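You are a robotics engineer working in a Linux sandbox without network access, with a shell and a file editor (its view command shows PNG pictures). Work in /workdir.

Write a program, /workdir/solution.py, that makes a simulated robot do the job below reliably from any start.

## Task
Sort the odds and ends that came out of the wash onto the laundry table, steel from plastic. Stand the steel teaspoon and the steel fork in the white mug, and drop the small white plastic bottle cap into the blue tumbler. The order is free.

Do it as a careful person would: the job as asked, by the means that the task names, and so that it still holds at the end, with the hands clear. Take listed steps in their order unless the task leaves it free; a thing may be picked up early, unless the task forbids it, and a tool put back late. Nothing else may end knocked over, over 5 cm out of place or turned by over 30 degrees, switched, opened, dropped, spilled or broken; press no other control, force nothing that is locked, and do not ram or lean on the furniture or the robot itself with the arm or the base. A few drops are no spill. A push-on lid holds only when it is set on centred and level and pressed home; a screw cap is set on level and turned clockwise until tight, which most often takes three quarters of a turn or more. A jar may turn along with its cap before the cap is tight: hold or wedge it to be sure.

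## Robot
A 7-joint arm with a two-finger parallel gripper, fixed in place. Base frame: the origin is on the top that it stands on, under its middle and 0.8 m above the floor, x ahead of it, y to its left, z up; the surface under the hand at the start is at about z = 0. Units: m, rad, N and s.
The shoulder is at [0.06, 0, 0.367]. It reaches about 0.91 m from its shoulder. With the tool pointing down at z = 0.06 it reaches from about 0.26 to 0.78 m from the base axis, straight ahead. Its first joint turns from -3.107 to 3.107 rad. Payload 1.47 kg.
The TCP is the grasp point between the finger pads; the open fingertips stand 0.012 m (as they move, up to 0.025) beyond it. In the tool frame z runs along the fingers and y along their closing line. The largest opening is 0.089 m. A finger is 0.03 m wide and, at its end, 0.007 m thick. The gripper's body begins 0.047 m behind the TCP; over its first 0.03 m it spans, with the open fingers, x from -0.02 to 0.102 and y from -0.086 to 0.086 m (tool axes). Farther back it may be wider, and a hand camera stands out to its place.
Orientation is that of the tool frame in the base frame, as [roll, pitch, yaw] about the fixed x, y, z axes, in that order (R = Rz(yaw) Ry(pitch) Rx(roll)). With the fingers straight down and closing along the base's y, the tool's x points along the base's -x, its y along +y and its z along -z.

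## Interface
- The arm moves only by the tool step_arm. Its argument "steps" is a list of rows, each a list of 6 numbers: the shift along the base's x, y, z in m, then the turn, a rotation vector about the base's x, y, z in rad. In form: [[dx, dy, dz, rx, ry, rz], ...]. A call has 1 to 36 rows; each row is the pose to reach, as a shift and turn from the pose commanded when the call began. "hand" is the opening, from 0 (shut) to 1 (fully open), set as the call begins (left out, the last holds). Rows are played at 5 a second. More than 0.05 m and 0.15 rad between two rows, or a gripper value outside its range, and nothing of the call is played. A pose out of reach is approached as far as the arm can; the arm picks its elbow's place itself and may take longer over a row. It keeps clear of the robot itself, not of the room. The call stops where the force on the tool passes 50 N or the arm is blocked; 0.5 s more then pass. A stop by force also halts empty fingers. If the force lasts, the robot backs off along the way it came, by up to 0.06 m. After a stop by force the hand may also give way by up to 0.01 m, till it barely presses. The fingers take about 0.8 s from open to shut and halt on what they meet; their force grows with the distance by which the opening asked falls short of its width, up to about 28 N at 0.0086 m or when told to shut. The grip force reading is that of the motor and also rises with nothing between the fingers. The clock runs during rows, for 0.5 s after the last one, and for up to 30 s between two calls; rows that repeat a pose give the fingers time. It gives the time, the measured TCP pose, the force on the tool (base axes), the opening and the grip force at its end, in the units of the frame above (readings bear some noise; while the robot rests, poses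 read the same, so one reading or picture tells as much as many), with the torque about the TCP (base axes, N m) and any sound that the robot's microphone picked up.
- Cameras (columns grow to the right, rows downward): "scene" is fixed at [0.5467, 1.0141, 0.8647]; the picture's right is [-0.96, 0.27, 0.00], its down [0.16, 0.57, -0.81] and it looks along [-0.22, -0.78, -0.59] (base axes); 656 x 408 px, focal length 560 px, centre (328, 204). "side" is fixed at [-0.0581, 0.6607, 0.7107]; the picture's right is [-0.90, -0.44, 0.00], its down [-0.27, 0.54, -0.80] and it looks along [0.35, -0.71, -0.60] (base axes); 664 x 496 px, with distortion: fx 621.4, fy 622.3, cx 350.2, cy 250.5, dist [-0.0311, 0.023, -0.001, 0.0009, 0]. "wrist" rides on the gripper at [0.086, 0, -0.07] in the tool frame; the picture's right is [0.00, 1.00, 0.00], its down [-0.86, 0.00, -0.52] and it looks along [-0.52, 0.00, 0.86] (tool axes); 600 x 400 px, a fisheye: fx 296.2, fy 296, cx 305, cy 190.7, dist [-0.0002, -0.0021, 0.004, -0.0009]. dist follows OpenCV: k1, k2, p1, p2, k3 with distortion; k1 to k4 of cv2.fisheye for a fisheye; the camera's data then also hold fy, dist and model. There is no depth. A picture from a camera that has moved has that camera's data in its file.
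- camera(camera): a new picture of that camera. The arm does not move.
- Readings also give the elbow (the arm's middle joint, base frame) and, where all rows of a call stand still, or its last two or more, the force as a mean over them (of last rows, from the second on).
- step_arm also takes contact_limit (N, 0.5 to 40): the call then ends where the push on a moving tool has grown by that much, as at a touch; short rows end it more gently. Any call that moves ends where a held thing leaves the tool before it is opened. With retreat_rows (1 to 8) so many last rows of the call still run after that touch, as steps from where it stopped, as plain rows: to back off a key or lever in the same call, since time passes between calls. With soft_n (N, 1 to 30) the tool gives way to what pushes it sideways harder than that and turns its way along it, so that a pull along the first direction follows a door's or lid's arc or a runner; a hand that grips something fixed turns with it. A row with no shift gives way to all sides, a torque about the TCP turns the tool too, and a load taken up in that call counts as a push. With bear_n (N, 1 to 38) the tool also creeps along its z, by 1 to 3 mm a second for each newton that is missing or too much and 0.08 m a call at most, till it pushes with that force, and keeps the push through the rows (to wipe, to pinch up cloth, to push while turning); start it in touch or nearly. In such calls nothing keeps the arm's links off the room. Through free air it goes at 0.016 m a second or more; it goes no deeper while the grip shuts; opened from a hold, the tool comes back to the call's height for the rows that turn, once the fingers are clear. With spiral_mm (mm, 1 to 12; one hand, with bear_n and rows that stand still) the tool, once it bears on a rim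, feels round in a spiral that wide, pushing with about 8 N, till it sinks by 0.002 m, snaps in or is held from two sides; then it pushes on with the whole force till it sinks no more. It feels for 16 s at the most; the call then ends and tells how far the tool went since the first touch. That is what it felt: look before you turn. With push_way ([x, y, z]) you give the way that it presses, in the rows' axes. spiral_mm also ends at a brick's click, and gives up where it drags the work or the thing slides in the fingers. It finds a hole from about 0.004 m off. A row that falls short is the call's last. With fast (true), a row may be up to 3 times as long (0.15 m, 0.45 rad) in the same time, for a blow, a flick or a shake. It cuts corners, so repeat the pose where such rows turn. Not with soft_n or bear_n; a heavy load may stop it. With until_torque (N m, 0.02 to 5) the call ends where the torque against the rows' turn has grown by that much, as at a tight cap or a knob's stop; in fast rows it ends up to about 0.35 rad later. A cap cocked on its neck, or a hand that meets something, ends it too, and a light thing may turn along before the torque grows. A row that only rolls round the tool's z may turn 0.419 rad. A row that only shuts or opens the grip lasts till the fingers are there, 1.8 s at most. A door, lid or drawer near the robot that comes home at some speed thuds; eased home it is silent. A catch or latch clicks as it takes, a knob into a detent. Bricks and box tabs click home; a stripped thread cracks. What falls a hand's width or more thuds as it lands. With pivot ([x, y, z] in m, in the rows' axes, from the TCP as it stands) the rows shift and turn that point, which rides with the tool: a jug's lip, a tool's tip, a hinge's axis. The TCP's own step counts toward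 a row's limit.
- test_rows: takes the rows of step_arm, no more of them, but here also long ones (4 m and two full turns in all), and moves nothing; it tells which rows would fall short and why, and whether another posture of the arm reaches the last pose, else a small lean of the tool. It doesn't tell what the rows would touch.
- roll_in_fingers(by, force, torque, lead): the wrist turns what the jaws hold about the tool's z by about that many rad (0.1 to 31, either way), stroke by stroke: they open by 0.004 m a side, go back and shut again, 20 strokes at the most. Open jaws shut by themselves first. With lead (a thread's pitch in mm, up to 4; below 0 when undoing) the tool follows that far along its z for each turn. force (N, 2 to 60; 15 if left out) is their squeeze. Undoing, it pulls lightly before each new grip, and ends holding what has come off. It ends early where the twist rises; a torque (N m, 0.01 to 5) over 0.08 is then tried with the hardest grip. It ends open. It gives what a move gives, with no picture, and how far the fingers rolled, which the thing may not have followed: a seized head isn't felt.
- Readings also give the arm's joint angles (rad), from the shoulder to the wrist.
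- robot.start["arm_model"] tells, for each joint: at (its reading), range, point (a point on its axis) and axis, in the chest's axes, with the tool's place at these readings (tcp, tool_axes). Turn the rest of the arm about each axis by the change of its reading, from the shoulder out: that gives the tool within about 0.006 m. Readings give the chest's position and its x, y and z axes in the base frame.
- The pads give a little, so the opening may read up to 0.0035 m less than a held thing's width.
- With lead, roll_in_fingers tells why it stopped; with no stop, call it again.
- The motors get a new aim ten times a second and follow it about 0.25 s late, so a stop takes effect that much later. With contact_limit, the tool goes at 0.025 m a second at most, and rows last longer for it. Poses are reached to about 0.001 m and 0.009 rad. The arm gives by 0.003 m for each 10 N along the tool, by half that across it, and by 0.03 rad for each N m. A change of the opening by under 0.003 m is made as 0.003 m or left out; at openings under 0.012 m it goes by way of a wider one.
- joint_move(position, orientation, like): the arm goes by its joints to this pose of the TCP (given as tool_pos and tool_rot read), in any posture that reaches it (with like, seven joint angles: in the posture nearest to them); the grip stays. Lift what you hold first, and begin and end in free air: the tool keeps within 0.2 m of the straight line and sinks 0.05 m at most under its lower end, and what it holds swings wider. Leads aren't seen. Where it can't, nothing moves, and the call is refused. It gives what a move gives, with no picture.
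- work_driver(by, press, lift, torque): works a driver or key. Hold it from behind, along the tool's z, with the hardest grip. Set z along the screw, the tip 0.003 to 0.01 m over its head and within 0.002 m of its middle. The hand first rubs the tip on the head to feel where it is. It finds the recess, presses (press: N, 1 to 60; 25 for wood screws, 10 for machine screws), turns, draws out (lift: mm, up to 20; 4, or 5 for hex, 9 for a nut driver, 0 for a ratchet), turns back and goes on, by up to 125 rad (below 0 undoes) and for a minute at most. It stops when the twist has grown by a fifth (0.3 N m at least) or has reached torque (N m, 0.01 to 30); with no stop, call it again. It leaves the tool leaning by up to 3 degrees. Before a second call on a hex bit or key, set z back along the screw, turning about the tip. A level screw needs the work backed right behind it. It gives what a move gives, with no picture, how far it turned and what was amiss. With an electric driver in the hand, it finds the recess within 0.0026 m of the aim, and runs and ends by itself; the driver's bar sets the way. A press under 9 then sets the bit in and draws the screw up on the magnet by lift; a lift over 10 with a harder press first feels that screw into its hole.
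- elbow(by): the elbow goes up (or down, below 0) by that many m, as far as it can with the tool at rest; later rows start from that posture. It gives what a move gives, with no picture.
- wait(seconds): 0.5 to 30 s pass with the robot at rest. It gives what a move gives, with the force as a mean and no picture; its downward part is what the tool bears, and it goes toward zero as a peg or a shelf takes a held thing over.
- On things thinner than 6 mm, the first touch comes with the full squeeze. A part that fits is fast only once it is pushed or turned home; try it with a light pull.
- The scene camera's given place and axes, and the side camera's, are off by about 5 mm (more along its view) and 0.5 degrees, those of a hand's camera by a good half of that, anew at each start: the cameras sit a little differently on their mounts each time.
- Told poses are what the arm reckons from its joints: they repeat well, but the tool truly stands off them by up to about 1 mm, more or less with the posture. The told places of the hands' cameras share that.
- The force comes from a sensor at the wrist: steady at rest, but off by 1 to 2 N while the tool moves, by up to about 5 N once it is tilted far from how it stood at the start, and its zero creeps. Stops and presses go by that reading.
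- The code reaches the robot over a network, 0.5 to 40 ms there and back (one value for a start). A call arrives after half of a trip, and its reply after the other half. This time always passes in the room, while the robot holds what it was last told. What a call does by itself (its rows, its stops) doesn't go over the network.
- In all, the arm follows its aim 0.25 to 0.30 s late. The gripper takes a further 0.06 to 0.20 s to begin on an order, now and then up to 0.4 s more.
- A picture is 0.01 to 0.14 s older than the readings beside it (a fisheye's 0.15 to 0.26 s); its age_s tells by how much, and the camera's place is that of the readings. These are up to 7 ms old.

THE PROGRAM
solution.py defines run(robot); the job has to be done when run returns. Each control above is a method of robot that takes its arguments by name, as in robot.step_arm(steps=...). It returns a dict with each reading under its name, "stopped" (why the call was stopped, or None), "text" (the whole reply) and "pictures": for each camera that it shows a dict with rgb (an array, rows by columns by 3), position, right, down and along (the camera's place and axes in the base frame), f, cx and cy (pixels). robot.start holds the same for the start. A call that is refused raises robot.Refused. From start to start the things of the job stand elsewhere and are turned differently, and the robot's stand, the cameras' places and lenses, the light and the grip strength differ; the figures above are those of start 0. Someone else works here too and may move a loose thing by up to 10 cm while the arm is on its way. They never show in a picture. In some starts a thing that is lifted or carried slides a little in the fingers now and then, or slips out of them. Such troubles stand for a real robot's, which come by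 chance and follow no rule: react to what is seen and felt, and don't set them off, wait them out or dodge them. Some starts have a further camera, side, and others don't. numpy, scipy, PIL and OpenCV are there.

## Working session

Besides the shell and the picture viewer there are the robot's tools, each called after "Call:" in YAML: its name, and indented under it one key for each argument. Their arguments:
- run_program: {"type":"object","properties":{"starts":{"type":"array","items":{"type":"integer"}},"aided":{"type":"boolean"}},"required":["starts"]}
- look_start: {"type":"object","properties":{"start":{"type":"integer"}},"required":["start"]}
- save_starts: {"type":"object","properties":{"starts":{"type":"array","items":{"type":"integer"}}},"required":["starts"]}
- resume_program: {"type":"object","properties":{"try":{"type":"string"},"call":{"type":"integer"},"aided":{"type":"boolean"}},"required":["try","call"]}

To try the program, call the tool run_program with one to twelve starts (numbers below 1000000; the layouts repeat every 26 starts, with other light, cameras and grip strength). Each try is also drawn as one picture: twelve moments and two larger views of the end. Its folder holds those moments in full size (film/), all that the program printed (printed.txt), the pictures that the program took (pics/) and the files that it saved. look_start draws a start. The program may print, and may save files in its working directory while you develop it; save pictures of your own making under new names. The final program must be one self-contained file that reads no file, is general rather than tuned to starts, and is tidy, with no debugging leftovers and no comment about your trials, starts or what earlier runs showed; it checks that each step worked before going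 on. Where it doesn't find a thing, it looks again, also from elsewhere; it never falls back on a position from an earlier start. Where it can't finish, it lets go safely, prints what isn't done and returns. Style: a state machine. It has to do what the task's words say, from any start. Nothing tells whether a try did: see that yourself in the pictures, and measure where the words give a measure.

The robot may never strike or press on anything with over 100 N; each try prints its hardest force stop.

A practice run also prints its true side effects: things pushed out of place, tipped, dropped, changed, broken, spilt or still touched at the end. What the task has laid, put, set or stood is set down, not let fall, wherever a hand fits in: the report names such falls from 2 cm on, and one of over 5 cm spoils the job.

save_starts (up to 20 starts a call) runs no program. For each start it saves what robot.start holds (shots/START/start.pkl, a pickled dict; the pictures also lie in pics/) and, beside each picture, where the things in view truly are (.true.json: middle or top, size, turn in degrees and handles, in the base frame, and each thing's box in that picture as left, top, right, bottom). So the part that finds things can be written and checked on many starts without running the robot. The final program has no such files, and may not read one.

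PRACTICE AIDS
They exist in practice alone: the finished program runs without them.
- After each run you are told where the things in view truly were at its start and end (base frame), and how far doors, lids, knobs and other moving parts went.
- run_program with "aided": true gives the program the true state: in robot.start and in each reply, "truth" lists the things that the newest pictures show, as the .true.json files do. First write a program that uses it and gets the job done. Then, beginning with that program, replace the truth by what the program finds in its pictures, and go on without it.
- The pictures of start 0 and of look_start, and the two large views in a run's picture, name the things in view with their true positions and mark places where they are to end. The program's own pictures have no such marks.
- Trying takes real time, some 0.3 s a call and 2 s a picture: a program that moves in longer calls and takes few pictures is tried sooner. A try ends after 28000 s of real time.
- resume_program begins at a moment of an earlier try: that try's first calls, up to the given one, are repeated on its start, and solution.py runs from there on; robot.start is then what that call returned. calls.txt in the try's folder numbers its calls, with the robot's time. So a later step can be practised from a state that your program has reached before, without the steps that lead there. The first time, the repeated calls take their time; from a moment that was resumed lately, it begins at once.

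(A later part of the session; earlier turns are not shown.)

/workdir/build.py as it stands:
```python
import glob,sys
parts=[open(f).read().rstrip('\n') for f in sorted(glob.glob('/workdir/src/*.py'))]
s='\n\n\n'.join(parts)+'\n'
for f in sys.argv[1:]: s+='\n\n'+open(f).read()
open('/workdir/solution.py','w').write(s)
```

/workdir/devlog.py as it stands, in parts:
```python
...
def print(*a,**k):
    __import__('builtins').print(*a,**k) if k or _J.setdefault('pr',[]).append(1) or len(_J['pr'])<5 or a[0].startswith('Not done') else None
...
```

View /workdir/pics/m.png

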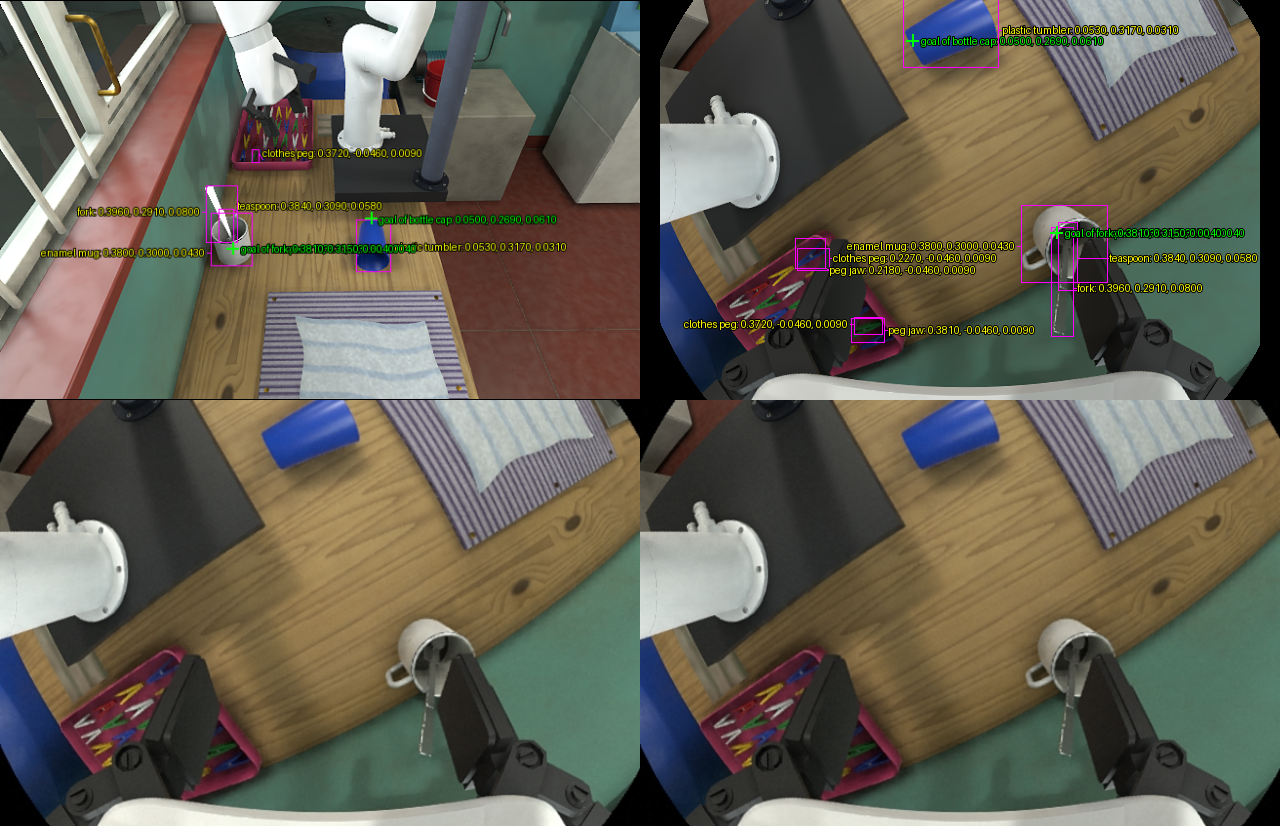

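Call:
run_program:
  starts: [3031,32,23]
  aided: true

```text
start 3031: the program ran to its end; ended at 23 s after 10 calls; force stops 0; side effects: none; picture: runs/067_start3031/film.png
truly, at the start (base frame, m): teaspoon middle [0.192, 0.074, 0.002], turned 81.0 degrees; fork middle [0.301, -0.001, 0.002], turned 78.0 degrees; bottle cap middle [0.376, -0.205, 0.008], turned 102.0 degrees; plastic tumbler middle [0.19, 0.268, 0.053], turned 130.0 degrees; laundry window casement middle [0.483, -0.294, 0.692], turned to 0.0 degrees (shut 0.0, open 70.0); clothes peg middle [0.295, -0.289, 0.009], turned -132.0 degrees; peg jaw middle [0.288, -0.283, 0.009], turned to -0.0 degrees (shut 0.0, open 18.0); peg jaw middle [0.272, -0.267, 0.009], turned to -0.0 degrees (shut 0.0, open 18.0); clothes peg middle [0.266, -0.26, 0.009], turned 42.0 degrees; peg jaw middle [0.251, -0.245, 0.009], turned to -0.0 degrees (shut 0.0, open 18.0); clothes peg middle [0.244, -0.239, 0.009], turned 49.0 degrees; clothes peg middle [0.229, -0.223, 0.009], turned -131.0 degrees; peg jaw middle [0.222, -0.217, 0.009], turned to -0.0 degrees (shut 0.0, open 18.0); peg jaw middle [0.207, -0.201, 0.009], turned to -0.0 degrees (shut 0.0, open 18.0); clothes peg middle [0.2, -0.195, 0.009], turned 48.0 degrees; peg jaw middle [0.236, -0.347, 0.009], turned to -0.0 degrees (shut 0.0, open 18.0)
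truly, at the end (base frame, m): teaspoon middle [0.192, 0.074, 0.002], turned 81.0 degrees; fork middle [0.301, -0.001, 0.002], turned 78.0 degrees; bottle cap middle [0.376, -0.205, 0.008], turned 102.0 degrees; plastic tumbler middle [0.19, 0.268, 0.053], turned 130.0 degrees; enamel mug middle [0.567, 0.088, 0.043], turned -116.0 degrees; clothes peg middle [0.163, -0.157, 0.009], turned -132.0 degrees; peg jaw middle [0.185, -0.179, 0.009], turned to -0.0 degrees (shut 0.0, open 18.0); clothes peg middle [0.178, -0.173, 0.009], turned 48.0 degrees; peg jaw middle [0.157, -0.151, 0.009], turned to -0.0 degrees (shut 0.0, open 18.0); clothes peg middle [0.2, -0.195, 0.009], turned 48.0 degrees; peg jaw middle [0.207, -0.201, 0.009], turned to -0.0 degrees (shut 0.0, open 18.0); peg jaw middle [0.222, -0.217, 0.009], turned to -0.0 degrees (shut 0.0, open 18.0); clothes peg middle [0.229, -0.223, 0.009], turned -131.0 degrees; clothes peg middle [0.244, -0.239, 0.009], turned 49.0 degrees; peg jaw middle [0.251, -0.245, 0.009], turned to -0.0 degrees (shut 0.0, open 18.0); clothes peg middle [0.266, -0.26, 0.009], turned 42.0 degrees
truly, parts that move: laundry window casement turns from 0 (shut) to 70 (open) degrees: 0 at the start, 0 to 0 on the way, 0 at the end; peg jaw turns from 0 (shut) to 18 (open) degrees: -0 at the start, -0 to -0 on the way, -0 at the end; peg jaw turns from 0 (shut) to 18 (open) degrees: -0 at the start, -0 to -0 on the way, -0 at the end; peg jaw turns from 0 (shut) to 18 (open) degrees: -0 at the start, -0 to -0 on the way, -0 at the end; peg jaw turns from 0 (shut) to 18 (open) degrees: -0 at the start, -0 to -0 on the way, -0 at the end; peg jaw turns from 0 (shut) to 18 (open) degrees: -0 at the start, -0 to -0 on the way, -0 at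 the end; peg jaw turns from 0 (shut) to 18 (open) degrees: -0 at the start, -0 to -0 on the way, -0 at the end; peg jaw turns from 0 (shut) to 18 (open) degrees: -0 at the start, -0 to -0 on the way, -0 at the end
start [ 0.4276 -0.2005  0.3704]
withdrawn [ 0.3554 -0.1276  0.3802] [0.0, 0.1, -0.1]
['cap', 'fork', 'mug', 'teaspoon', 'tumbler']

start 32: the program ran to its end; ended at 27 s after 13 calls; force stops 0; side effects: none; picture: runs/067_start32/film.png
truly, at the start (base frame, m): teaspoon middle [0.178, -0.282, 0.002], turned 66.0 degrees; fork middle [0.253, -0.163, 0.002], turned 171.0 degrees; bottle cap middle [0.089, -0.194, 0.008], turned 110.0 degrees; plastic tumbler middle [0.208, -0.039, 0.053], turned 18.0 degrees; laundry window casement middle [0.083, -0.549, 0.692], turned to 0.0 degrees (shut 0.0, open 70.0); enamel mug middle [0.312, -0.361, 0.043], turned 59.0 degrees; clothes peg middle [-0.046, -0.413, 0.009], turned -177.0 degrees; peg jaw middle [-0.046, -0.404, 0.009], turned to -0.0 degrees (shut 0.0, open 18.0); peg jaw middle [-0.046, -0.381, 0.009], turned to -0.0 degrees (shut 0.0, open 18.0); clothes peg middle [-0.046, -0.372, 0.009], turned -3.0 degrees; peg jaw middle [-0.046, -0.35, 0.009], turned to -0.0 degrees (shut 0.0, open 18.0); clothes peg middle [-0.046, -0.341, 0.009], turned 4.0 degrees; clothes peg middle [-0.046, -0.32, 0.009], turned -176.0 degrees; peg jaw middle [-0.046, -0.311, 0.009], turned to -0.0 degrees (shut 0.0, open 18.0); peg jaw middle [-0.046, -0.288, 0.009], turned to -0.0 degrees (shut 0.0, open 18.0)
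truly, at the end (base frame, m): teaspoon middle [0.178, -0.282, 0.002], turned 66.0 degrees; fork middle [0.253, -0.163, 0.002], turned 171.0 degrees; bottle cap middle [0.089, -0.194, 0.008], turned 110.0 degrees; plastic tumbler middle [0.208, -0.039, 0.053], turned 18.0 degrees; enamel mug middle [0.312, -0.361, 0.043], turned 59.0 degrees; peg jaw middle [-0.046, -0.218, 0.009], turned to -0.0 degrees (shut 0.0, open 18.0); clothes peg middle [-0.046, -0.227, 0.009], turned -177.0 degrees; clothes peg middle [-0.046, -0.248, 0.009], turned 3.0 degrees; peg jaw middle [-0.046, -0.257, 0.009], turned to -0.0 degrees (shut 0.0, open 18.0); clothes peg middle [-0.046, -0.279, 0.009], turned 3.0 degrees; peg jaw middle [-0.046, -0.288, 0.009], turned to -0.0 degrees (shut 0.0, open 18.0); peg jaw middle [-0.046, -0.311, 0.009], turned to -0.0 degrees (shut 0.0, open 18.0); clothes peg middle [-0.046, -0.32, 0.009], turned -176.0 degrees; clothes peg middle [-0.046, -0.341, 0.009], turned 4.0 degrees; peg jaw middle [-0.046, -0.35, 0.009], turned to -0.0 degrees (shut 0.0, open 18.0); clothes peg middle [-0.046, -0.372, 0.009], turned -3.0 degrees
truly, parts that move: laundry window casement turns from 0 (shut) to 70 (open) degrees: 0 at the start, 0 to 0 on the way, 0 at the end; peg jaw turns from 0 (shut) to 18 (open) degrees: -0 at the start, -0 to -0 on the way, -0 at the end; peg jaw turns from 0 (shut) to 18 (open) degrees: -0 at the start, -0 to -0 on the way, -0 at the end; peg jaw turns from 0 (shut) to 18 (open) degrees: -0 at the start, -0 to -0 on the way, -0 at the end; peg jaw turns from 0 (shut) to 18 (open) degrees: -0 at the start, -0 to -0 on the way, -0 at the end; peg jaw turns from 0 (shut) to 18 (open) degrees: -0 at the start, -0 to -0 on the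 way, -0 at the end; peg jaw turns from 0 (shut) to 18 (open) degrees: -0 at the start, -0 to -0 on the way, -0 at the end; peg jaw turns from 0 (shut) to 18 (open) degrees: -0 at the start, -0 to -0 on the way, -0 at the end
start [ 0.1485 -0.4381  0.3852]
withdrawn [ 0.1465 -0.3222  0.3947] [0.2, -0.1, 0.0]
['cap', 'fork', 'mug', 'teaspoon', 'tumbler']

start 23: the program ran to its end; ended at 24 s after 12 calls; force stops 0; side effects: none; picture: runs/067_start23/film.png
truly, at the start (base frame, m): teaspoon middle [0.092, -0.195, 0.002], turned -118.0 degrees; fork middle [0.296, -0.222, 0.002], turned 51.0 degrees; bottle cap middle [0.046, -0.312, 0.008], turned -22.0 degrees; plastic tumbler middle [0.256, 0.062, 0.053], turned 125.0 degrees; laundry window casement middle [0.083, -0.499, 0.692], turned to 0.0 degrees (shut 0.0, open 70.0); clothes peg middle [-0.046, -0.363, 0.009], turned -177.0 degrees; peg jaw middle [-0.046, -0.354, 0.009], turned to -0.0 degrees (shut 0.0, open 18.0); peg jaw middle [-0.046, -0.331, 0.009], turned to -0.0 degrees (shut 0.0, open 18.0); clothes peg middle [-0.046, -0.322, 0.009], turned -3.0 degrees; peg jaw middle [-0.046, -0.3, 0.009], turned to -0.0 degrees (shut 0.0, open 18.0); clothes peg middle [-0.046, -0.291, 0.009], turned 4.0 degrees; clothes peg middle [-0.046, -0.27, 0.009], turned -176.0 degrees; peg jaw middle [-0.046, -0.261, 0.009], turned to -0.0 degrees (shut 0.0, open 18.0)
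truly, at the end (base frame, m): teaspoon middle [0.092, -0.195, 0.002], turned -118.0 degrees; fork middle [0.296, -0.222, 0.002], turned 51.0 degrees; bottle cap middle [0.046, -0.312, 0.008], turned -22.0 degrees; plastic tumbler middle [0.256, 0.062, 0.053], turned 125.0 degrees; enamel mug middle [0.469, -0.347, 0.043], turned 153.0 degrees; clothes peg middle [-0.046, -0.177, 0.009], turned -177.0 degrees; clothes peg middle [-0.046, -0.198, 0.009], turned 3.0 degrees; peg jaw middle [-0.046, -0.207, 0.009], turned to -0.0 degrees (shut 0.0, open 18.0); peg jaw middle [-0.046, -0.168, 0.009], turned to -0.0 degrees (shut 0.0, open 18.0); clothes peg middle [-0.046, -0.229, 0.009], turned 3.0 degrees; peg jaw middle [-0.046, -0.238, 0.009], turned to -0.0 degrees (shut 0.0, open 18.0); peg jaw middle [-0.046, -0.261, 0.009], turned to -0.0 degrees (shut 0.0, open 18.0); clothes peg middle [-0.046, -0.27, 0.009], turned -176.0 degrees; clothes peg middle [-0.046, -0.291, 0.009], turned 4.0 degrees; peg jaw middle [-0.046, -0.3, 0.009], turned to -0.0 degrees (shut 0.0, open 18.0); clothes peg middle [-0.046, -0.322, 0.009], turned -3.0 degrees
truly, parts that move: laundry window casement turns from 0 (shut) to 70 (open) degrees: 0 at the start, 0 to 0 on the way, 0 at the end; peg jaw turns from 0 (shut) to 18 (open) degrees: -0 at the start, -0 to -0 on the way, -0 at the end; peg jaw turns from 0 (shut) to 18 (open) degrees: -0 at the start, -0 to -0 on the way, -0 at the end; peg jaw turns from 0 (shut) to 18 (open) degrees: -0 at the start, -0 to -0 on the way, -0 at the end; peg jaw turns from 0 (shut) to 18 (open) degrees: -0 at the start, -0 to -0 on the way, -0 at the end; peg jaw turns from 0 (shut) to 18 (open) degrees: -0 at the start, -0 to -0 on the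 way, -0 at the end; peg jaw turns from 0 (shut) to 18 (open) degrees: -0 at the start, -0 to -0 on the way, -0 at the end; peg jaw turns from 0 (shut) to 18 (open) degrees: -0 at the start, -0 to -0 on the way, -0 at the end
start [ 0.0809 -0.383   0.4193]
withdrawn [ 0.0791 -0.2777  0.4284] [-0.1, -0.2, 0.2]
['cap', 'fork', 'mug', 'teaspoon', 'tumbler']
```

```bash
cd /workdir && python - <<'EOF'
import cv2,numpy as np,glob
d='/workdir/runs/065_start3045/'
fs=sorted(glob.glob(d+'film/*.png')); print(fs[-3:])
T=[]
for n in (fs[0],fs[-1]):
    f=cv2.imread(n); h,w=f.shape[:2]; c=(374/640*w,250/400*h); t=cv2.getRectSubPix(f,(80,80),c); t=cv2.resize(t,(480,480),interpolation=cv2.INTER_CUBIC); T.append((255*(t/255.)**0.5).astype(np.uint8))
cv2.imwrite('/workdir/pics/m.png',np.hstack(T))
EOF
```

```text
['/workdir/runs/065_start3045/film/09_254s.png', '/workdir/runs/065_start3045/film/10_305s.png', '/workdir/runs/065_start3045/film/11_366s.png']
```

View /workdir/pics/m.png

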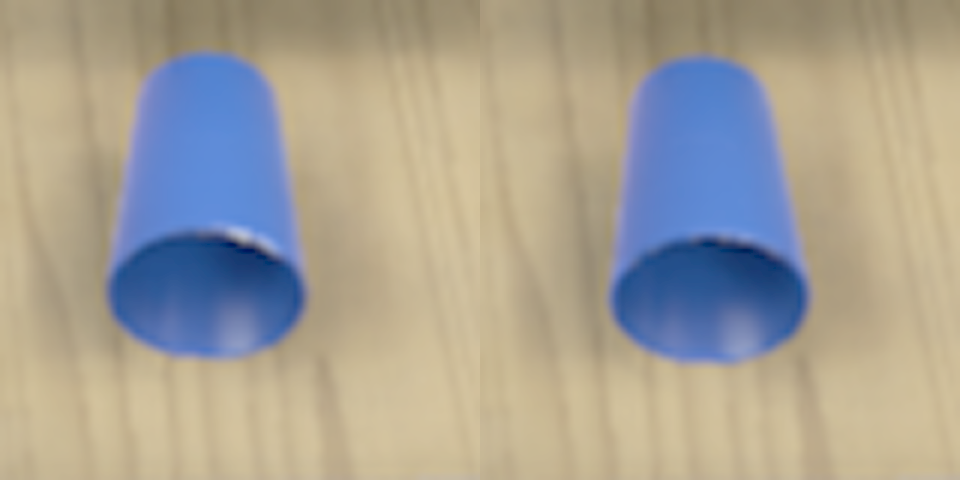

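```bash
cd /workdir && python build.py && awk 'length>120{print FILENAME": "FNR}' solution.py; python -c "import solution" && cp solution.py old/solution_068.py && rm -rf old/src_068 && cp -r src old/src_068; diff old/solution_064.py solution.py; tail -3 solution.py
```

```text
1755c1755,1757
<     START = auto()        # make out the table and get an overview
---
>     START = auto()        # make out the table
>     WITHDRAW = auto()     # draw the hand off the window sill, without sinking, if it stands over that
>     SURVEY = auto()       # get an overview
1985a1988,1997
>         return State.WITHDRAW
> 
>     def withdraw(self):
>         balls = self.body.balls()
>         spare = (self.room.furniture_gap(balls[:, :3]) - balls[:, 3]).min()
>         if spare < 0.01:
>             self.body.move([shifted(self.body.tool, (spare - 0.04) * self.room.axes[1] + 0.01 * UP)], contact_limit=8)
>         return State.SURVEY
> 
>     def survey(self):

def run(robot):
    Job(robot).run()
```

Call:
run_program:
  starts: [3034,3035,3036,3037,3038,3039]
  aided: false

```text
start 3034: the program ran to its end; ended at 334 s after 208 calls; force stops 0; side effects: none; picture: runs/068_start3034/film.png
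truly, at the start (base frame, m): teaspoon middle [0.359, 0.111, 0.002], turned 68.0 degrees; mug top [0.491, -0.076, 0.004], turned -121.0 degrees; fork middle [0.239, 0.035, 0.002], turned -13.0 degrees; bottle cap middle [0.342, -0.076, 0.008], turned 96.0 degrees; plastic tumbler middle [0.227, 0.326, 0.053], turned -170.0 degrees; enamel mug middle [0.483, -0.089, 0.043], turned -121.0 degrees; laundry window casement middle [0.483, -0.294, 0.692], turned to 0.0 degrees (shut 0.0, open 70.0); clothes peg middle [0.266, -0.26, 0.009], turned 42.0 degrees; peg jaw middle [0.272, -0.267, 0.009], turned to -0.0 degrees (shut 0.0, open 18.0); peg jaw middle [0.251, -0.245, 0.009], turned to -0.0 degrees (shut 0.0, open 18.0); clothes peg middle [0.244, -0.239, 0.009], turned 49.0 degrees; peg jaw middle [0.288, -0.283, 0.009], turned to -0.0 degrees (shut 0.0, open 18.0); clothes peg middle [0.295, -0.289, 0.009], turned -132.0 degrees; clothes peg middle [0.229, -0.223, 0.009], turned -131.0 degrees; peg jaw middle [0.222, -0.217, 0.009], turned to -0.0 degrees (shut 0.0, open 18.0); peg jaw middle [0.207, -0.201, 0.009], turned to -0.0 degrees (shut 0.0, open 18.0)
truly, at the end (base frame, m): teaspoon middle [0.49, -0.091, 0.058], turned 116.0 degrees; fork middle [0.511, -0.09, 0.094], turned 149.0 degrees; plastic tumbler middle [0.227, 0.327, 0.053], turned -170.0 degrees; enamel mug middle [0.483, -0.089, 0.043], turned -121.0 degrees; peg jaw middle [0.157, -0.151, 0.009], turned to -0.0 degrees (shut 0.0, open 18.0); clothes peg middle [0.163, -0.157, 0.009], turned -132.0 degrees; clothes peg middle [0.178, -0.173, 0.009], turned 48.0 degrees; peg jaw middle [0.185, -0.179, 0.009], turned to -0.0 degrees (shut 0.0, open 18.0); clothes peg middle [0.2,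 -0.195, 0.009], turned 48.0 degrees; peg jaw middle [0.207, -0.201, 0.009], turned to -0.0 degrees (shut 0.0, open 18.0); peg jaw middle [0.222, -0.217, 0.009], turned to -0.0 degrees (shut 0.0, open 18.0); clothes peg middle [0.229, -0.223, 0.009], turned -131.0 degrees; clothes peg middle [0.244, -0.239, 0.009], turned 49.0 degrees; peg jaw middle [0.251, -0.245, 0.009], turned to -0.0 degrees (shut 0.0, open 18.0)
truly, parts that move: laundry window casement turns from 0 (shut) to 70 (open) degrees: 0 at the start, 0 to 0 on the way, 0 at the end; peg jaw turns from 0 (shut) to 18 (open) degrees: -0 at the start, -0 to -0 on the way, -0 at the end; peg jaw turns from 0 (shut) to 18 (open) degrees: -0 at the start, -0 to -0 on the way, -0 at the end; peg jaw turns from 0 (shut) to 18 (open) degrees: -0 at the start, -0 to -0 on the way, -0 at the end; peg jaw turns from 0 (shut) to 18 (open) degrees: -0 at the start, -0 to -0 on the way, -0 at the end; peg jaw turns from 0 (shut) to 18 (open) degrees: -0 at the start, -0 to -0 on the way, -0 at the end; peg jaw turns from 0 (shut) to 18 (open) degrees: -0 at the start, -0 to -0 on the way, -0 at the end; peg jaw turns from 0 (shut) to 18 (open) degrees: -0 at the start, -0 to -0 on the way, -0 at the end
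fork, grasp: it has been moved
fork, shift: it slipped out of the fingers
fork, verify: it is not to be seen in the mug
The cap is in the tumbler.
The fork is in the mug.
The teaspoon is in the mug.

start 3035: the program ran to its end; ended at 288 s after 182 calls; force stops 0; side effects: none; picture: runs/068_start3035/film.png
truly, at the start (base frame, m): teaspoon middle [0.001, -0.346, 0.002], turned 43.0 degrees; fork middle [0.149, -0.391, 0.002], turned 116.0 degrees; bottle cap middle [0.019, -0.182, 0.008], turned -151.0 degrees; plastic tumbler middle [0.229, -0.117, 0.053], turned -41.0 degrees; clothes peg middle [-0.223, -0.229, 0.009], turned 139.0 degrees; peg jaw middle [-0.217, -0.222, 0.009], turned to -0.0 degrees (shut 0.0, open 18.0); peg jaw middle [-0.201, -0.207, 0.009], turned to -0.0 degrees (shut 0.0, open 18.0); clothes peg middle [-0.239, -0.244, 0.009], turned -41.0 degrees; clothes peg middle [-0.195, -0.2, 0.009], turned -42.0 degrees; peg jaw middle [-0.244, -0.251, 0.009], turned to -0.0 degrees (shut 0.0, open 18.0); peg jaw middle [-0.179, -0.185, 0.009], turned to -0.0 degrees (shut 0.0, open 18.0); clothes peg middle [-0.26, -0.266, 0.009], turned -48.0 degrees; clothes peg middle [-0.173, -0.178, 0.009], turned -42.0 degrees; peg jaw middle [-0.267, -0.272, 0.009], turned to -0.0 degrees (shut 0.0, open 18.0); clothes peg middle [-0.157, -0.163, 0.009], turned 138.0 degrees; peg jaw middle [-0.283, -0.288, 0.009], turned to -0.0 degrees (shut 0.0, open 18.0)
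truly, at the end (base frame, m): teaspoon middle [0.099, -0.614, 0.064], turned 31.0 degrees; fork middle [0.095, -0.643, 0.078], turned 91.0 degrees; plastic tumbler middle [0.229, -0.117, 0.053], turned -41.0 degrees; enamel mug middle [0.085, -0.605, 0.043], turned 134.0 degrees; peg jaw middle [-0.151, -0.157, 0.009], turned to -0.0 degrees (shut 0.0, open 18.0); clothes peg middle [-0.157, -0.163, 0.009], turned 138.0 degrees; clothes peg middle [-0.173, -0.178, 0.009], turned -42.0 degrees; peg jaw middle [-0.179, -0.185, 0.009], turned to -0.0 degrees (shut 0.0, open 18.0); clothes peg middle [-0.195, -0.2, 0.009], turned -42.0 degrees; peg jaw middle [-0.201, -0.207, 0.009], turned to -0.0 degrees (shut 0.0, open 18.0)
truly, parts that move: peg jaw turns from 0 (shut) to 18 (open) degrees: -0 at the start, -0 to -0 on the way, -0 at the end; peg jaw turns from 0 (shut) to 18 (open) degrees: -0 at the start, -0 to -0 on the way, -0 at the end; peg jaw turns from 0 (shut) to 18 (open) degrees: -0 at the start, -0 to -0 on the way, -0 at the end; peg jaw turns from 0 (shut) to 18 (open) degrees: -0 at the start, -0 to -0 on the way, -0 at the end; peg jaw turns from 0 (shut) to 18 (open) degrees: -0 at the start, -0 to -0 on the way, -0 at the end; peg jaw turns from 0 (shut) to 18 (open) degrees: -0 at the start, -0 to -0 on the way, -0 at the end; peg jaw turns from 0 (shut) to 18 (open) degrees: -0 at the start, -0 to -0 on the way, -0 at the end; peg jaw turns from 0 (shut) to 18 (open) degrees: -0 at the start, -0 to -0 on the way, -0 at the end
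The cap is in the tumbler.
The fork is in the mug.
The teaspoon is in the mug.

start 3036: the program ran to its end; ended at 525 s after 328 calls; force stops 0; side effects: none; picture: runs/068_start3036/film.png
truly, at the start (base frame, m): teaspoon middle [0.242, 0.121, 0.002], turned 49.0 degrees; mug top [0.369, 0.38, 0.004], turned 164.0 degrees; fork middle [0.13, 0.331, 0.002], turned -107.0 degrees; bottle cap middle [0.31, 0.239, 0.008], turned 137.0 degrees; plastic tumbler middle [0.019, 0.351, 0.053], turned 179.0 degrees; enamel mug middle [0.355, 0.384, 0.043], turned 164.0 degrees; pillowcase middle [0.088, 0.653, 0.009], its own corners [[0.229, 0.49, 0.009], [0.232, 0.788, 0.015], [-0.034, 0.805, 0.009], [-0.038, 0.506, 0.011]], 100% lying open
truly, at the end (base frame, m): teaspoon middle [0.371, 0.382, 0.062], turned -154.0 degrees; mug top [0.37, 0.381, 0.004], turned 162.0 degrees; fork middle [0.396, 0.373, 0.08], turned 148.0 degrees; plastic tumbler middle [0.02, 0.35, 0.053], turned 179.0 degrees; enamel mug middle [0.356, 0.386, 0.043], turned 162.0 degrees; peg jaw middle [0.218, -0.046, 0.009], turned to -0.0 degrees (shut 0.0, open 18.0); clothes peg middle [0.227, -0.046, 0.009], turned -87.0 degrees
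truly, parts that move: peg jaw turns from 0 (shut) to 18 (open) degrees: -0 at the start, -0 to -0 on the way, -0 at the end; peg jaw turns from 0 (shut) to 18 (open) degrees: -0 at the start, -0 to -0 on the way, -0 at the end; peg jaw turns from 0 (shut) to 18 (open) degrees: -0 at the start, -0 to -0 on the way, -0 at the end; peg jaw turns from 0 (shut) to 18 (open) degrees: -0 at the start, -0 to -0 on the way, -0 at the end; peg jaw turns from 0 (shut) to 18 (open) degrees: -0 at the start, -0 to -0 on the way, -0 at the end; peg jaw turns from 0 (shut) to 18 (open) degrees: -0 at the start, -0 to -0 on the way, -0 at the end; peg jaw turns from 0 (shut) to 18 (open) degrees: -0 at the start, -0 to -0 on the way, -0 at the end; peg jaw turns from 0 (shut) to 18 (open) degrees: -0 at the start, -0 to -0 on the way, -0 at the end
cap, grasp: the jaws shut to 0.0281 m, not to 0.0340 m
fork, deliver: it got stuck on its way into the mug
fork, seat: the hand did not arrive: stopped in row 23: the held thing left the tool; the commanded pose is now the measured one
fork, seat: the hand did not arrive: stopped in row 25: the held thing left the tool; the commanded pose is now the measured one
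The cap is in the tumbler.
The fork is in the mug.
The teaspoon is in the mug.

start 3037: the program ran to its end; ended at 658 s after 408 calls; force stops 0; side effects: none; picture: runs/068_start3037/film.png
truly, at the start (base frame, m): teaspoon middle [0.349, 0.098, 0.002], turned 4.0 degrees; fork middle [0.227, 0.292, 0.002], turned -19.0 degrees; bottle cap middle [0.226, 0.114, 0.008], turned 165.0 degrees; plastic tumbler middle [0.19, 0.386, 0.053], turned -134.0 degrees; enamel mug middle [0.363, 0.465, 0.043], turned 100.0 degrees
truly, at the end (base frame, m): teaspoon middle [0.355, 0.447, 0.068], turned 165.0 degrees; fork middle [0.378, 0.473, 0.077], turned -116.0 degrees; bottle cap middle [0.189, 0.385, 0.012], turned -148.0 degrees; plastic tumbler middle [0.19, 0.388, 0.053], turned -134.0 degrees; enamel mug middle [0.363, 0.465, 0.043], turned 100.0 degrees; peg jaw middle [0.218, -0.046, 0.009], turned to -0.0 degrees (shut 0.0, open 18.0); clothes peg middle [0.227, -0.046, 0.009], turned -87.0 degrees
truly, parts that move: peg jaw turns from 0 (shut) to 18 (open) degrees: -0 at the start, -0 to -0 on the way, -0 at the end; peg jaw turns from 0 (shut) to 18 (open) degrees: -0 at the start, -0 to -0 on the way, -0 at the end; peg jaw turns from 0 (shut) to 18 (open) degrees: -0 at the start, -0 to -0 on the way, -0 at the end; peg jaw turns from 0 (shut) to 18 (open) degrees: -0 at the start, -0 to -0 on the way, -0 at the end; peg jaw turns from 0 (shut) to 18 (open) degrees: -0 at the start, -0 to -0 on the way, -0 at the end; peg jaw turns from 0 (shut) to 18 (open) degrees: -0 at the start, -0 to -0 on the way, -0 at the end; peg jaw turns from 0 (shut) to 18 (open) degrees: -0 at the start, -0 to -0 on the way, -0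 at the end; peg jaw turns from 0 (shut) to 18 (open) degrees: -0 at the start, -0 to -0 on the way, -0 at the end
fork, shift: it slipped out of the fingers
fork, shift: it slipped out of the fingers
teaspoon, shift: it slipped out of the fingers
teaspoon, shift: it slipped out of the fingers
teaspoon, deliver: it got stuck on its way into the mug
teaspoon, set_down: it slipped out of the fingers
teaspoon, seat: the hand did not arrive: stopped in row 24: the held thing left the tool; the commanded pose is now the measured one
teaspoon, deliver: it got stuck on its way into the mug
The cap is in the tumbler.
The fork is in the mug.
The teaspoon is in the mug.

start 3038: the program ran to its end; ended at 321 s after 205 calls; force stops 0; side effects: none; picture: runs/068_start3038/film.png
truly, at the start (base frame, m): teaspoon middle [0.318, -0.123, 0.002], turned 131.0 degrees; fork middle [0.322, 0.045, 0.002], turned 140.0 degrees; bottle cap middle [0.231, -0.118, 0.008], turned -160.0 degrees; plastic tumbler middle [0.407, 0.091, 0.053], turned -112.0 degrees; enamel mug middle [0.531, 0.022, 0.043], turned -104.0 degrees; pillowcase middle [0.524, 0.399, 0.009], its own corners [[0.508, 0.184, 0.009], [0.722, 0.393, 0.015], [0.545, 0.593, 0.009], [0.331, 0.385, 0.011]], 100% lying open
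truly, at the end (base frame, m): teaspoon middle [0.535, 0.029, 0.058], turned 91.0 degrees; fork middle [0.534, 0.008, 0.08], turned 91.0 degrees; bottle cap middle [0.407, 0.096, 0.012], turned -111.0 degrees; plastic tumbler middle [0.407, 0.091, 0.053], turned -112.0 degrees; enamel mug middle [0.531, 0.022, 0.043], turned -104.0 degrees
truly, parts that move: peg jaw turns from 0 (shut) to 18 (open) degrees: -0 at the start, -0 to -0 on the way, -0 at the end; peg jaw turns from 0 (shut) to 18 (open) degrees: -0 at the start, -0 to -0 on the way, -0 at the end; peg jaw turns from 0 (shut) to 18 (open) degrees: -0 at the start, -0 to -0 on the way, -0 at the end; peg jaw turns from 0 (shut) to 18 (open) degrees: -0 at the start, -0 to -0 on the way, -0 at the end; peg jaw turns from 0 (shut) to 18 (open) degrees: -0 at the start, -0 to -0 on the way, -0 at the end; peg jaw turns from 0 (shut) to 18 (open) degrees: -0 at the start, -0 to -0 on the way, -0 at the end; peg jaw turns from 0 (shut) to 18 (open) degrees: -0 at the start, -0 to -0 on the way, -0 at the end; peg jaw turns from 0 (shut) to 18 (open) degrees: -0 at the start, -0 to -0 on the way, -0 at the end
The cap is in the tumbler.
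The fork is in the mug.
The teaspoon is in the mug.

start 3039: the program ran to its end; ended at 409 s after 250 calls; force stops 0; side effects: none; picture: runs/068_start3039/film.png
truly, at the start (base frame, m): teaspoon middle [0.092, -0.195, 0.002], turned -118.0 degrees; mug top [0.482, -0.354, 0.004], turned 153.0 degrees; fork middle [0.296, -0.222, 0.002], turned 51.0 degrees; bottle cap middle [0.046, -0.312, 0.008], turned -22.0 degrees; plastic tumbler middle [0.256, 0.062, 0.053], turned 125.0 degrees; laundry window casement middle [0.083, -0.499, 0.692], turned to 0.0 degrees (shut 0.0, open 70.0); clothes peg middle [-0.046, -0.363, 0.009], turned -177.0 degrees; peg jaw middle [-0.046, -0.354, 0.009], turned to -0.0 degrees (shut 0.0, open 18.0); peg jaw middle [-0.046, -0.331, 0.009], turned to -0.0 degrees (shut 0.0, open 18.0); clothes peg middle [-0.046, -0.322, 0.009], turned -3.0 degrees; peg jaw middle [-0.046, -0.3, 0.009], turned to -0.0 degrees (shut 0.0, open 18.0); clothes peg middle [-0.046, -0.291, 0.009], turned 4.0 degrees; clothes peg middle [-0.046, -0.27, 0.009], turned -176.0 degrees; peg jaw middle [-0.046, -0.261, 0.009], turned to -0.0 degrees (shut 0.0, open 18.0); peg jaw middle [-0.129, -0.362, 0.009], turned to -0.0 degrees (shut 0.0, open 18.0); peg jaw middle [-0.046, -0.238, 0.009], turned to -0.0 degrees (shut 0.0, open 18.0)
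truly, at the end (base frame, m): teaspoon middle [0.48, -0.36, 0.061], turned 109.0 degrees; mug top [0.482, -0.354, 0.004], turned 153.0 degrees; fork middle [0.505, -0.371, 0.079], turned 157.0 degrees; plastic tumbler middle [0.256, 0.061, 0.053], turned 125.0 degrees; enamel mug middle [0.469, -0.347, 0.043], turned 153.0 degrees; peg jaw middle [-0.046, -0.207, 0.009], turned to -0.0 degrees (shut 0.0, open 18.0); clothes peg middle [-0.046, -0.198, 0.009], turned 3.0 degrees; clothes peg middle [-0.046, -0.177, 0.009], turned -177.0 degrees; clothes peg middle [-0.046, -0.229, 0.009], turned 3.0 degrees; peg jaw middle [-0.046, -0.238, 0.009], turned to -0.0 degrees (shut 0.0, open 18.0); peg jaw middle [-0.046, -0.168, 0.009], turned to -0.0 degrees (shut 0.0, open 18.0); peg jaw middle [-0.046, -0.261, 0.009], turned to -0.0 degrees (shut 0.0, open 18.0); clothes peg middle [-0.046, -0.27, 0.009], turned -176.0 degrees; clothes peg middle [-0.046, -0.291, 0.009], turned 4.0 degrees; peg jaw middle [-0.046, -0.3, 0.009], turned to -0.0 degrees (shut 0.0, open 18.0)
truly, parts that move: laundry window casement turns from 0 (shut) to 70 (open) degrees: 0 at the start, 0 to 0 on the way, 0 at the end; peg jaw turns from 0 (shut) to 18 (open) degrees: -0 at the start, -0 to -0 on the way, -0 at the end; peg jaw turns from 0 (shut) to 18 (open) degrees: -0 at the start, -0 to -0 on the way, -0 at the end; peg jaw turns from 0 (shut) to 18 (open) degrees: -0 at the start, -0 to -0 on the way, -0 at the end; peg jaw turns from 0 (shut) to 18 (open) degrees: -0 at the start, -0 to -0 on the way, -0 at the end; peg jaw turns from 0 (shut) to 18 (open) degrees: -0 at the start, -0 to -0 on the way, -0 at the end; peg jaw turns from 0 (shut) to 18 (open) degrees: -0 at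 the start, -0 to -0 on the way, -0 at the end; peg jaw turns from 0 (shut) to 18 (open) degrees: -0 at the start, -0 to -0 on the way, -0 at the end
fork, grasp: it has been moved
The cap is in the tumbler.
The fork is in the mug.
The teaspoon is in the mug.
```

Call:
run_program:
  starts: [3040,3041,3042,3043,3044,3071]
  aided: false

```text
start 3040: the program ran to its end; ended at 349 s after 218 calls; force stops 0; side effects: none; picture: runs/069_start3040/film.png
truly, at the start (base frame, m): teaspoon middle [0.237, -0.114, 0.002], turned 85.0 degrees; fork middle [0.18, 0.102, 0.002], turned 145.0 degrees; bottle cap middle [0.402, -0.154, 0.008], turned 58.0 degrees; plastic tumbler middle [0.229, 0.268, 0.053], turned 160.0 degrees; pillowcase middle [0.524, 0.399, 0.009], its own corners [[0.508, 0.184, 0.009], [0.722, 0.393, 0.015], [0.545, 0.593, 0.009], [0.331, 0.385, 0.011]], 100% lying open
truly, at the end (base frame, m): teaspoon middle [0.363, -0.028, 0.063], turned 33.0 degrees; mug top [0.361, -0.03, 0.004], turned -24.0 degrees; fork middle [0.36, -0.057, 0.078], turned 93.0 degrees; bottle cap middle [0.237, 0.258, 0.021], turned -142.0 degrees; plastic tumbler middle [0.23, 0.267, 0.053], turned 160.0 degrees; enamel mug middle [0.374, -0.036, 0.043], turned -24.0 degrees
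truly, parts that move: peg jaw turns from 0 (shut) to 18 (open) degrees: -0 at the start, -0 to -0 on the way, -0 at the end; peg jaw turns from 0 (shut) to 18 (open) degrees: -0 at the start, -0 to -0 on the way, -0 at the end; peg jaw turns from 0 (shut) to 18 (open) degrees: -0 at the start, -0 to -0 on the way, -0 at the end; peg jaw turns from 0 (shut) to 18 (open) degrees: -0 at the start, -0 to -0 on the way, -0 at the end; peg jaw turns from 0 (shut) to 18 (open) degrees: -0 at the start, -0 to -0 on the way, -0 at the end; peg jaw turns from 0 (shut) to 18 (open) degrees: -0 at the start, -0 to -0 on the way, -0 at the end; peg jaw turns from 0 (shut) to 18 (open) degrees: -0 at the start, -0 to -0 on the way, -0 at the end; peg jaw turns from 0 (shut) to 18 (open) degrees: -0 at the start, -0 to -0 on the way, -0 at the end
fork, grasp: it has been moved
The cap is in the tumbler.
The fork is in the mug.
The teaspoon is in the mug.

start 3041: the program ran to its end; ended at 348 s after 224 calls; force stops 1, the hardest at 72 N; side effects: none; picture: runs/069_start3041/film.png
truly, at the start (base frame, m): teaspoon middle [0.201, -0.011, 0.002], turned -127.0 degrees; fork middle [0.241, 0.073, 0.002], turned -41.0 degrees; bottle cap middle [0.366, -0.165, 0.008], turned -136.0 degrees; plastic tumbler middle [0.174, 0.277, 0.053], turned 60.0 degrees; enamel mug middle [0.437, 0.091, 0.043], turned 57.0 degrees; peg jaw middle [0.215, -0.28, 0.009], turned to -0.0 degrees (shut 0.0, open 18.0); clothes peg middle [0.208, -0.274, 0.009], turned 49.0 degrees; clothes peg middle [0.194, -0.259, 0.009], turned -131.0 degrees; peg jaw middle [0.187, -0.253, 0.009], turned to -0.0 degrees (shut 0.0, open 18.0); clothes peg middle [0.231, -0.296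, 0.009], turned 42.0 degrees; peg jaw middle [0.237, -0.302, 0.009], turned to -0.0 degrees (shut 0.0, open 18.0); peg jaw middle [0.171, -0.236, 0.009], turned to -0.0 degrees (shut 0.0, open 18.0); clothes peg middle [0.165, -0.23, 0.009], turned 48.0 degrees; peg jaw middle [0.253, -0.318, 0.009], turned to -0.0 degrees (shut 0.0, open 18.0); clothes peg middle [0.26, -0.324, 0.009], turned -132.0 degrees; peg jaw middle [0.15, -0.214, 0.009], turned to -0.0 degrees (shut 0.0, open 18.0)
truly, at the end (base frame, m): teaspoon middle [0.425, 0.085, 0.066], turned 122.0 degrees; mug top [0.429, 0.078, 0.004], turned 57.0 degrees; fork middle [0.452, 0.092, 0.078], turned -149.0 degrees; plastic tumbler middle [0.174, 0.277, 0.053], turned 60.0 degrees; enamel mug middle [0.437, 0.091, 0.043], turned 57.0 degrees
truly, parts that move: peg jaw turns from 0 (shut) to 18 (open) degrees: -0 at the start, -0 to -0 on the way, -0 at the end; peg jaw turns from 0 (shut) to 18 (open) degrees: -0 at the start, -0 to -0 on the way, -0 at the end; peg jaw turns from 0 (shut) to 18 (open) degrees: -0 at the start, -0 to -0 on the way, -0 at the end; peg jaw turns from 0 (shut) to 18 (open) degrees: -0 at the start, -0 to -0 on the way, -0 at the end; peg jaw turns from 0 (shut) to 18 (open) degrees: -0 at the start, -0 to -0 on the way, -0 at the end; peg jaw turns from 0 (shut) to 18 (open) degrees: -0 at the start, -0 to -0 on the way, -0 at the end; peg jaw turns from 0 (shut) to 18 (open) degrees: -0 at the start, -0 to -0 on the way, -0 at the end; iron dial turns from 0 (shut) to 140 (open) degrees: 0 at the start, 0 to 0 on the way, 0 at the end
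fork, grasp: it has been moved
The cap is in the tumbler.
The fork is in the mug.
The teaspoon is in the mug.

start 3042: the program ran to its end; ended at 390 s after 238 calls; force stops 0; side effects: none; picture: runs/069_start3042/film.png
truly, at the start (base frame, m): teaspoon middle [0.202, 0.006, 0.002], turned 31.0 degrees; mug top [0.567, 0.085, 0.004], turned 3.0 degrees; fork middle [0.26, 0.148, 0.002], turned -70.0 degrees; bottle cap middle [0.38, -0.122, 0.008], turned 15.0 degrees; plastic tumbler middle [0.295, 0.268, 0.053], turned 46.0 degrees; enamel mug middle [0.582, 0.085, 0.043], turned 3.0 degrees; pillowcase middle [0.56, 0.435, 0.009], its own corners [[0.544, 0.22, 0.009], [0.757, 0.428, 0.015], [0.581, 0.628, 0.009], [0.366, 0.42, 0.011]], 100% lying open
truly, at the end (base frame, m): teaspoon middle [0.559, 0.092, 0.068], turned 105.0 degrees; mug top [0.567, 0.085, 0.004], turned 3.0 degrees; fork middle [0.593, 0.085, 0.077], turned -178.0 degrees; plastic tumbler middle [0.295, 0.268, 0.053], turned 46.0 degrees; enamel mug middle [0.582, 0.086, 0.043], turned 3.0 degrees; peg jaw middle [0.157, -0.151, 0.009], turned to -0.0 degrees (shut 0.0, open 18.0); clothes peg middle [0.163, -0.157, 0.009], turned -132.0 degrees; clothes peg middle [0.178, -0.173, 0.009], turned 48.0 degrees; peg jaw middle [0.185, -0.179, 0.009], turned to -0.0 degrees (shut 0.0, open 18.0)
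truly, parts that move: peg jaw turns from 0 (shut) to 18 (open) degrees: -0 at the start, -0 to -0 on the way, -0 at the end; peg jaw turns from 0 (shut) to 18 (open) degrees: -0 at the start, -0 to -0 on the way, -0 at the end; peg jaw turns from 0 (shut) to 18 (open) degrees: -0 at the start, -0 to -0 on the way, -0 at the end; peg jaw turns from 0 (shut) to 18 (open) degrees: -0 at the start, -0 to -0 on the way, -0 at the end; peg jaw turns from 0 (shut) to 18 (open) degrees: -0 at the start, -0 to -0 on the way, -0 at the end; peg jaw turns from 0 (shut) to 18 (open) degrees: -0 at the start, -0 to -0 on the way, -0 at the end; peg jaw turns from 0 (shut) to 18 (open) degrees: -0 at the start, -0 to -0 on the way, -0 at the end; peg jaw turns from 0 (shut) to 18 (open) degrees: -0 at the start, -0 to -0 on the way, -0 at the end
fork, grasp: it has been moved
The cap is in the tumbler.
The fork is in the mug.
The teaspoon is in the mug.

start 3043: the program ran to its end; ended at 371 s after 237 calls; force stops 0; side effects: none; picture: runs/069_start3043/film.png
truly, at the start (base frame, m): teaspoon middle [0.388, -0.06, 0.002], turned 69.0 degrees; fork middle [0.2, 0.122, 0.002], turned 127.0 degrees; bottle cap middle [0.21, -0.025, 0.008], turned -139.0 degrees; plastic tumbler middle [0.305, 0.137, 0.053], turned -89.0 degrees; enamel mug middle [0.545, -0.008, 0.043], turned 68.0 degrees; laundry window casement middle [0.447, -0.329, 0.692], turned to 0.0 degrees (shut 0.0, open 70.0)
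truly, at the end (base frame, m): teaspoon middle [0.537, -0.019, 0.064], turned 119.0 degrees; fork middle [0.526, -0.045, 0.078], turned 56.0 degrees; bottle cap middle [0.306, 0.131, 0.012], turned -113.0 degrees; plastic tumbler middle [0.305, 0.136, 0.053], turned -88.0 degrees; enamel mug middle [0.545, -0.008, 0.043], turned 68.0 degrees
truly, parts that move: laundry window casement turns from 0 (shut) to 70 (open) degrees: 0 at the start, 0 to 0 on the way, 0 at the end; peg jaw turns from 0 (shut) to 18 (open) degrees: -0 at the start, -0 to -0 on the way, -0 at the end; peg jaw turns from 0 (shut) to 18 (open) degrees: -0 at the start, -0 to -0 on the way, -0 at the end; peg jaw turns from 0 (shut) to 18 (open) degrees: -0 at the start, -0 to -0 on the way, -0 at the end; peg jaw turns from 0 (shut) to 18 (open) degrees: -0 at the start, -0 to -0 on the way, -0 at the end; peg jaw turns from 0 (shut) to 18 (open) degrees: -0 at the start, -0 to -0 on the way, -0 at the end; peg jaw turns from 0 (shut) to 18 (open) degrees: -0 at the start, -0 to -0 on the way, -0 at the end; peg jaw turns from 0 (shut) to 18 (open) degrees: -0 at the start, -0 to -0 on the way, -0 at the end
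cap, grasp: the jaws shut to 0.0281 m, not to 0.0340 m
The cap is in the tumbler.
The fork is in the mug.
The teaspoon is in the mug.

start 3044: the program ran to its end; ended at 284 s after 179 calls; force stops 0; side effects: none; picture: runs/069_start3044/film.png
truly, at the start (base frame, m): teaspoon middle [0.323, -0.124, 0.002], turned -164.0 degrees; mug top [0.424, 0.042, 0.004], turned 145.0 degrees; fork middle [0.248, 0.006, 0.002], turned -109.0 degrees; bottle cap middle [0.394, -0.197, 0.008], turned -80.0 degrees; plastic tumbler middle [0.174, 0.118, 0.053], turned -119.0 degrees; peg jaw middle [0.121, -0.187, 0.009], turned to -0.0 degrees (shut 0.0, open 18.0); clothes peg middle [0.128, -0.193, 0.009], turned -132.0 degrees; clothes peg middle [0.143, -0.208, 0.009], turned 48.0 degrees; peg jaw middle [0.15, -0.214, 0.009], turned to -0.0 degrees (shut 0.0, open 18.0); clothes peg middle [0.165, -0.23, 0.009], turned 48.0 degrees; enamel mug middle [0.411, 0.05, 0.043], turned 145.0 degrees; peg jaw middle [0.171, -0.236, 0.009], turned to -0.0 degrees (shut 0.0, open 18.0); peg jaw middle [0.187, -0.253, 0.009], turned to -0.0 degrees (shut 0.0, open 18.0); clothes peg middle [0.062, -0.245, 0.009], turned 46.0 degrees; clothes peg middle [0.194, -0.258, 0.009], turned -131.0 degrees; peg jaw middle [0.069, -0.251, 0.009], turned to -0.0 degrees (shut 0.0, open 18.0)
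truly, at the end (base frame, m): teaspoon middle [0.416, 0.041, 0.061], turned 47.0 degrees; mug top [0.424, 0.042, 0.004], turned 145.0 degrees; fork middle [0.42, 0.013, 0.08], turned 92.0 degrees; bottle cap middle [0.181, 0.117, 0.012], turned -84.0 degrees; plastic tumbler middle [0.173, 0.118, 0.053], turned -119.0 degrees; enamel mug middle [0.411, 0.05, 0.043], turned 145.0 degrees; clothes peg middle [0.128, -0.193, 0.009], turned -132.0 degrees; clothes peg middle [0.143, -0.208, 0.009], turned 48.0 degrees; peg jaw middle [0.15, -0.214, 0.009], turned to -0.0 degrees (shut 0.0, open 18.0); peg jaw middle [0.121, -0.187, 0.009], turned to -0.0 degrees (shut 0.0, open 18.0); clothes peg middle [0.165, -0.23, 0.009], turned 48.0 degrees; peg jaw middle [0.171, -0.236, 0.009], turned to -0.0 degrees (shut 0.0, open 18.0); peg jaw middle [0.187, -0.253, 0.009], turned to -0.0 degrees (shut 0.0, open 18.0); clothes peg middle [0.194, -0.258, 0.009], turned -131.0 degrees; clothes peg middle [0.208, -0.274, 0.009], turned 49.0 degrees; peg jaw middle [0.215, -0.28, 0.009], turned to -0.0 degrees (shut 0.0, open 18.0)
truly, parts that move: peg jaw turns from 0 (shut) to 18 (open) degrees: -0 at the start, -0 to -0 on the way, -0 at the end; peg jaw turns from 0 (shut) to 18 (open) degrees: -0 at the start, -0 to -0 on the way, -0 at the end; peg jaw turns from 0 (shut) to 18 (open) degrees: -0 at the start, -0 to -0 on the way, -0 at the end; peg jaw turns from 0 (shut) to 18 (open) degrees: -0 at the start, -0 to -0 on the way, -0 at the end; peg jaw turns from 0 (shut) to 18 (open) degrees: -0 at the start, -0 to -0 on the way, -0 at the end; peg jaw turns from 0 (shut) to 18 (open) degrees: -0 at the start, -0 to -0 on the way, -0 at the end; peg jaw turns from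 0 (shut) to 18 (open) degrees: -0 at the start, -0 to -0 on the way, -0 at the end; peg jaw turns from 0 (shut) to 18 (open) degrees: -0 at the start, -0 to -0 on the way, -0 at the end
The cap is in the tumbler.
The fork is in the mug.
The teaspoon is in the mug.

start 3071: the program ran to its end; ended at 362 s after 228 calls; force stops 0; side effects: none; picture: runs/069_start3071/film.png
truly, at the start (base frame, m): teaspoon middle [0.225, 0.286, 0.002], turned 49.0 degrees; fork middle [0.328, 0.494, 0.002], turned -107.0 degrees; bottle cap middle [0.18, 0.115, 0.008], turned -172.0 degrees; plastic tumbler middle [0.059, 0.315, 0.032], turned 172.0 degrees; enamel mug middle [0.38, 0.3, 0.043], turned -92.0 degrees
truly, at the end (base frame, m): teaspoon middle [0.391, 0.316, 0.058], turned 162.0 degrees; mug top [0.381, 0.315, 0.004], turned -93.0 degrees; fork middle [0.403, 0.295, 0.08], turned 128.0 degrees; plastic tumbler middle [0.068, 0.311, 0.032], turned -3.0 degrees; enamel mug middle [0.38, 0.3, 0.043], turned -93.0 degrees; peg jaw middle [0.257, -0.046, 0.009], turned to -0.0 degrees (shut 0.0, open 18.0); clothes peg middle [0.248, -0.046, 0.009], turned 93.0 degrees; clothes peg middle [0.227, -0.046, 0.009], turned -87.0 degrees; clothes peg middle [0.279, -0.046, 0.009], turned 93.0 degrees; peg jaw middle [0.288, -0.046, 0.009], turned to -0.0 degrees (shut 0.0, open 18.0); peg jaw middle [0.218, -0.046, 0.009], turned to -0.0 degrees (shut 0.0, open 18.0); peg jaw middle [0.311, -0.046, 0.009], turned to -0.0 degrees (shut 0.0, open 18.0); clothes peg middle [0.32, -0.046, 0.009], turned -86.0 degrees; clothes peg middle [0.341, -0.046, 0.009], turned 94.0 degrees; peg jaw middle [0.35, -0.046, 0.009], turned to -0.0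 degrees (shut 0.0, open 18.0)
truly, parts that move: peg jaw turns from 0 (shut) to 18 (open) degrees: -0 at the start, -0 to -0 on the way, -0 at the end; peg jaw turns from 0 (shut) to 18 (open) degrees: -0 at the start, -0 to -0 on the way, -0 at the end; peg jaw turns from 0 (shut) to 18 (open) degrees: -0 at the start, -0 to -0 on the way, -0 at the end; peg jaw turns from 0 (shut) to 18 (open) degrees: -0 at the start, -0 to -0 on the way, -0 at the end; peg jaw turns from 0 (shut) to 18 (open) degrees: -0 at the start, -0 to -0 on the way, -0 at the end; peg jaw turns from 0 (shut) to 18 (open) degrees: -0 at the start, -0 to -0 on the way, -0 at the end; peg jaw turns from 0 (shut) to 18 (open) degrees: -0 at the start, -0 to -0 on the way, -0 at the end; peg jaw turns from 0 (shut) to 18 (open) degrees: -0 at the start, -0 to -0 on the way, -0 at the end
The cap is in the tumbler.
The fork is in the mug.
The teaspoon is in the mug.
The tumbler was found on its side, and has been laid back.
```

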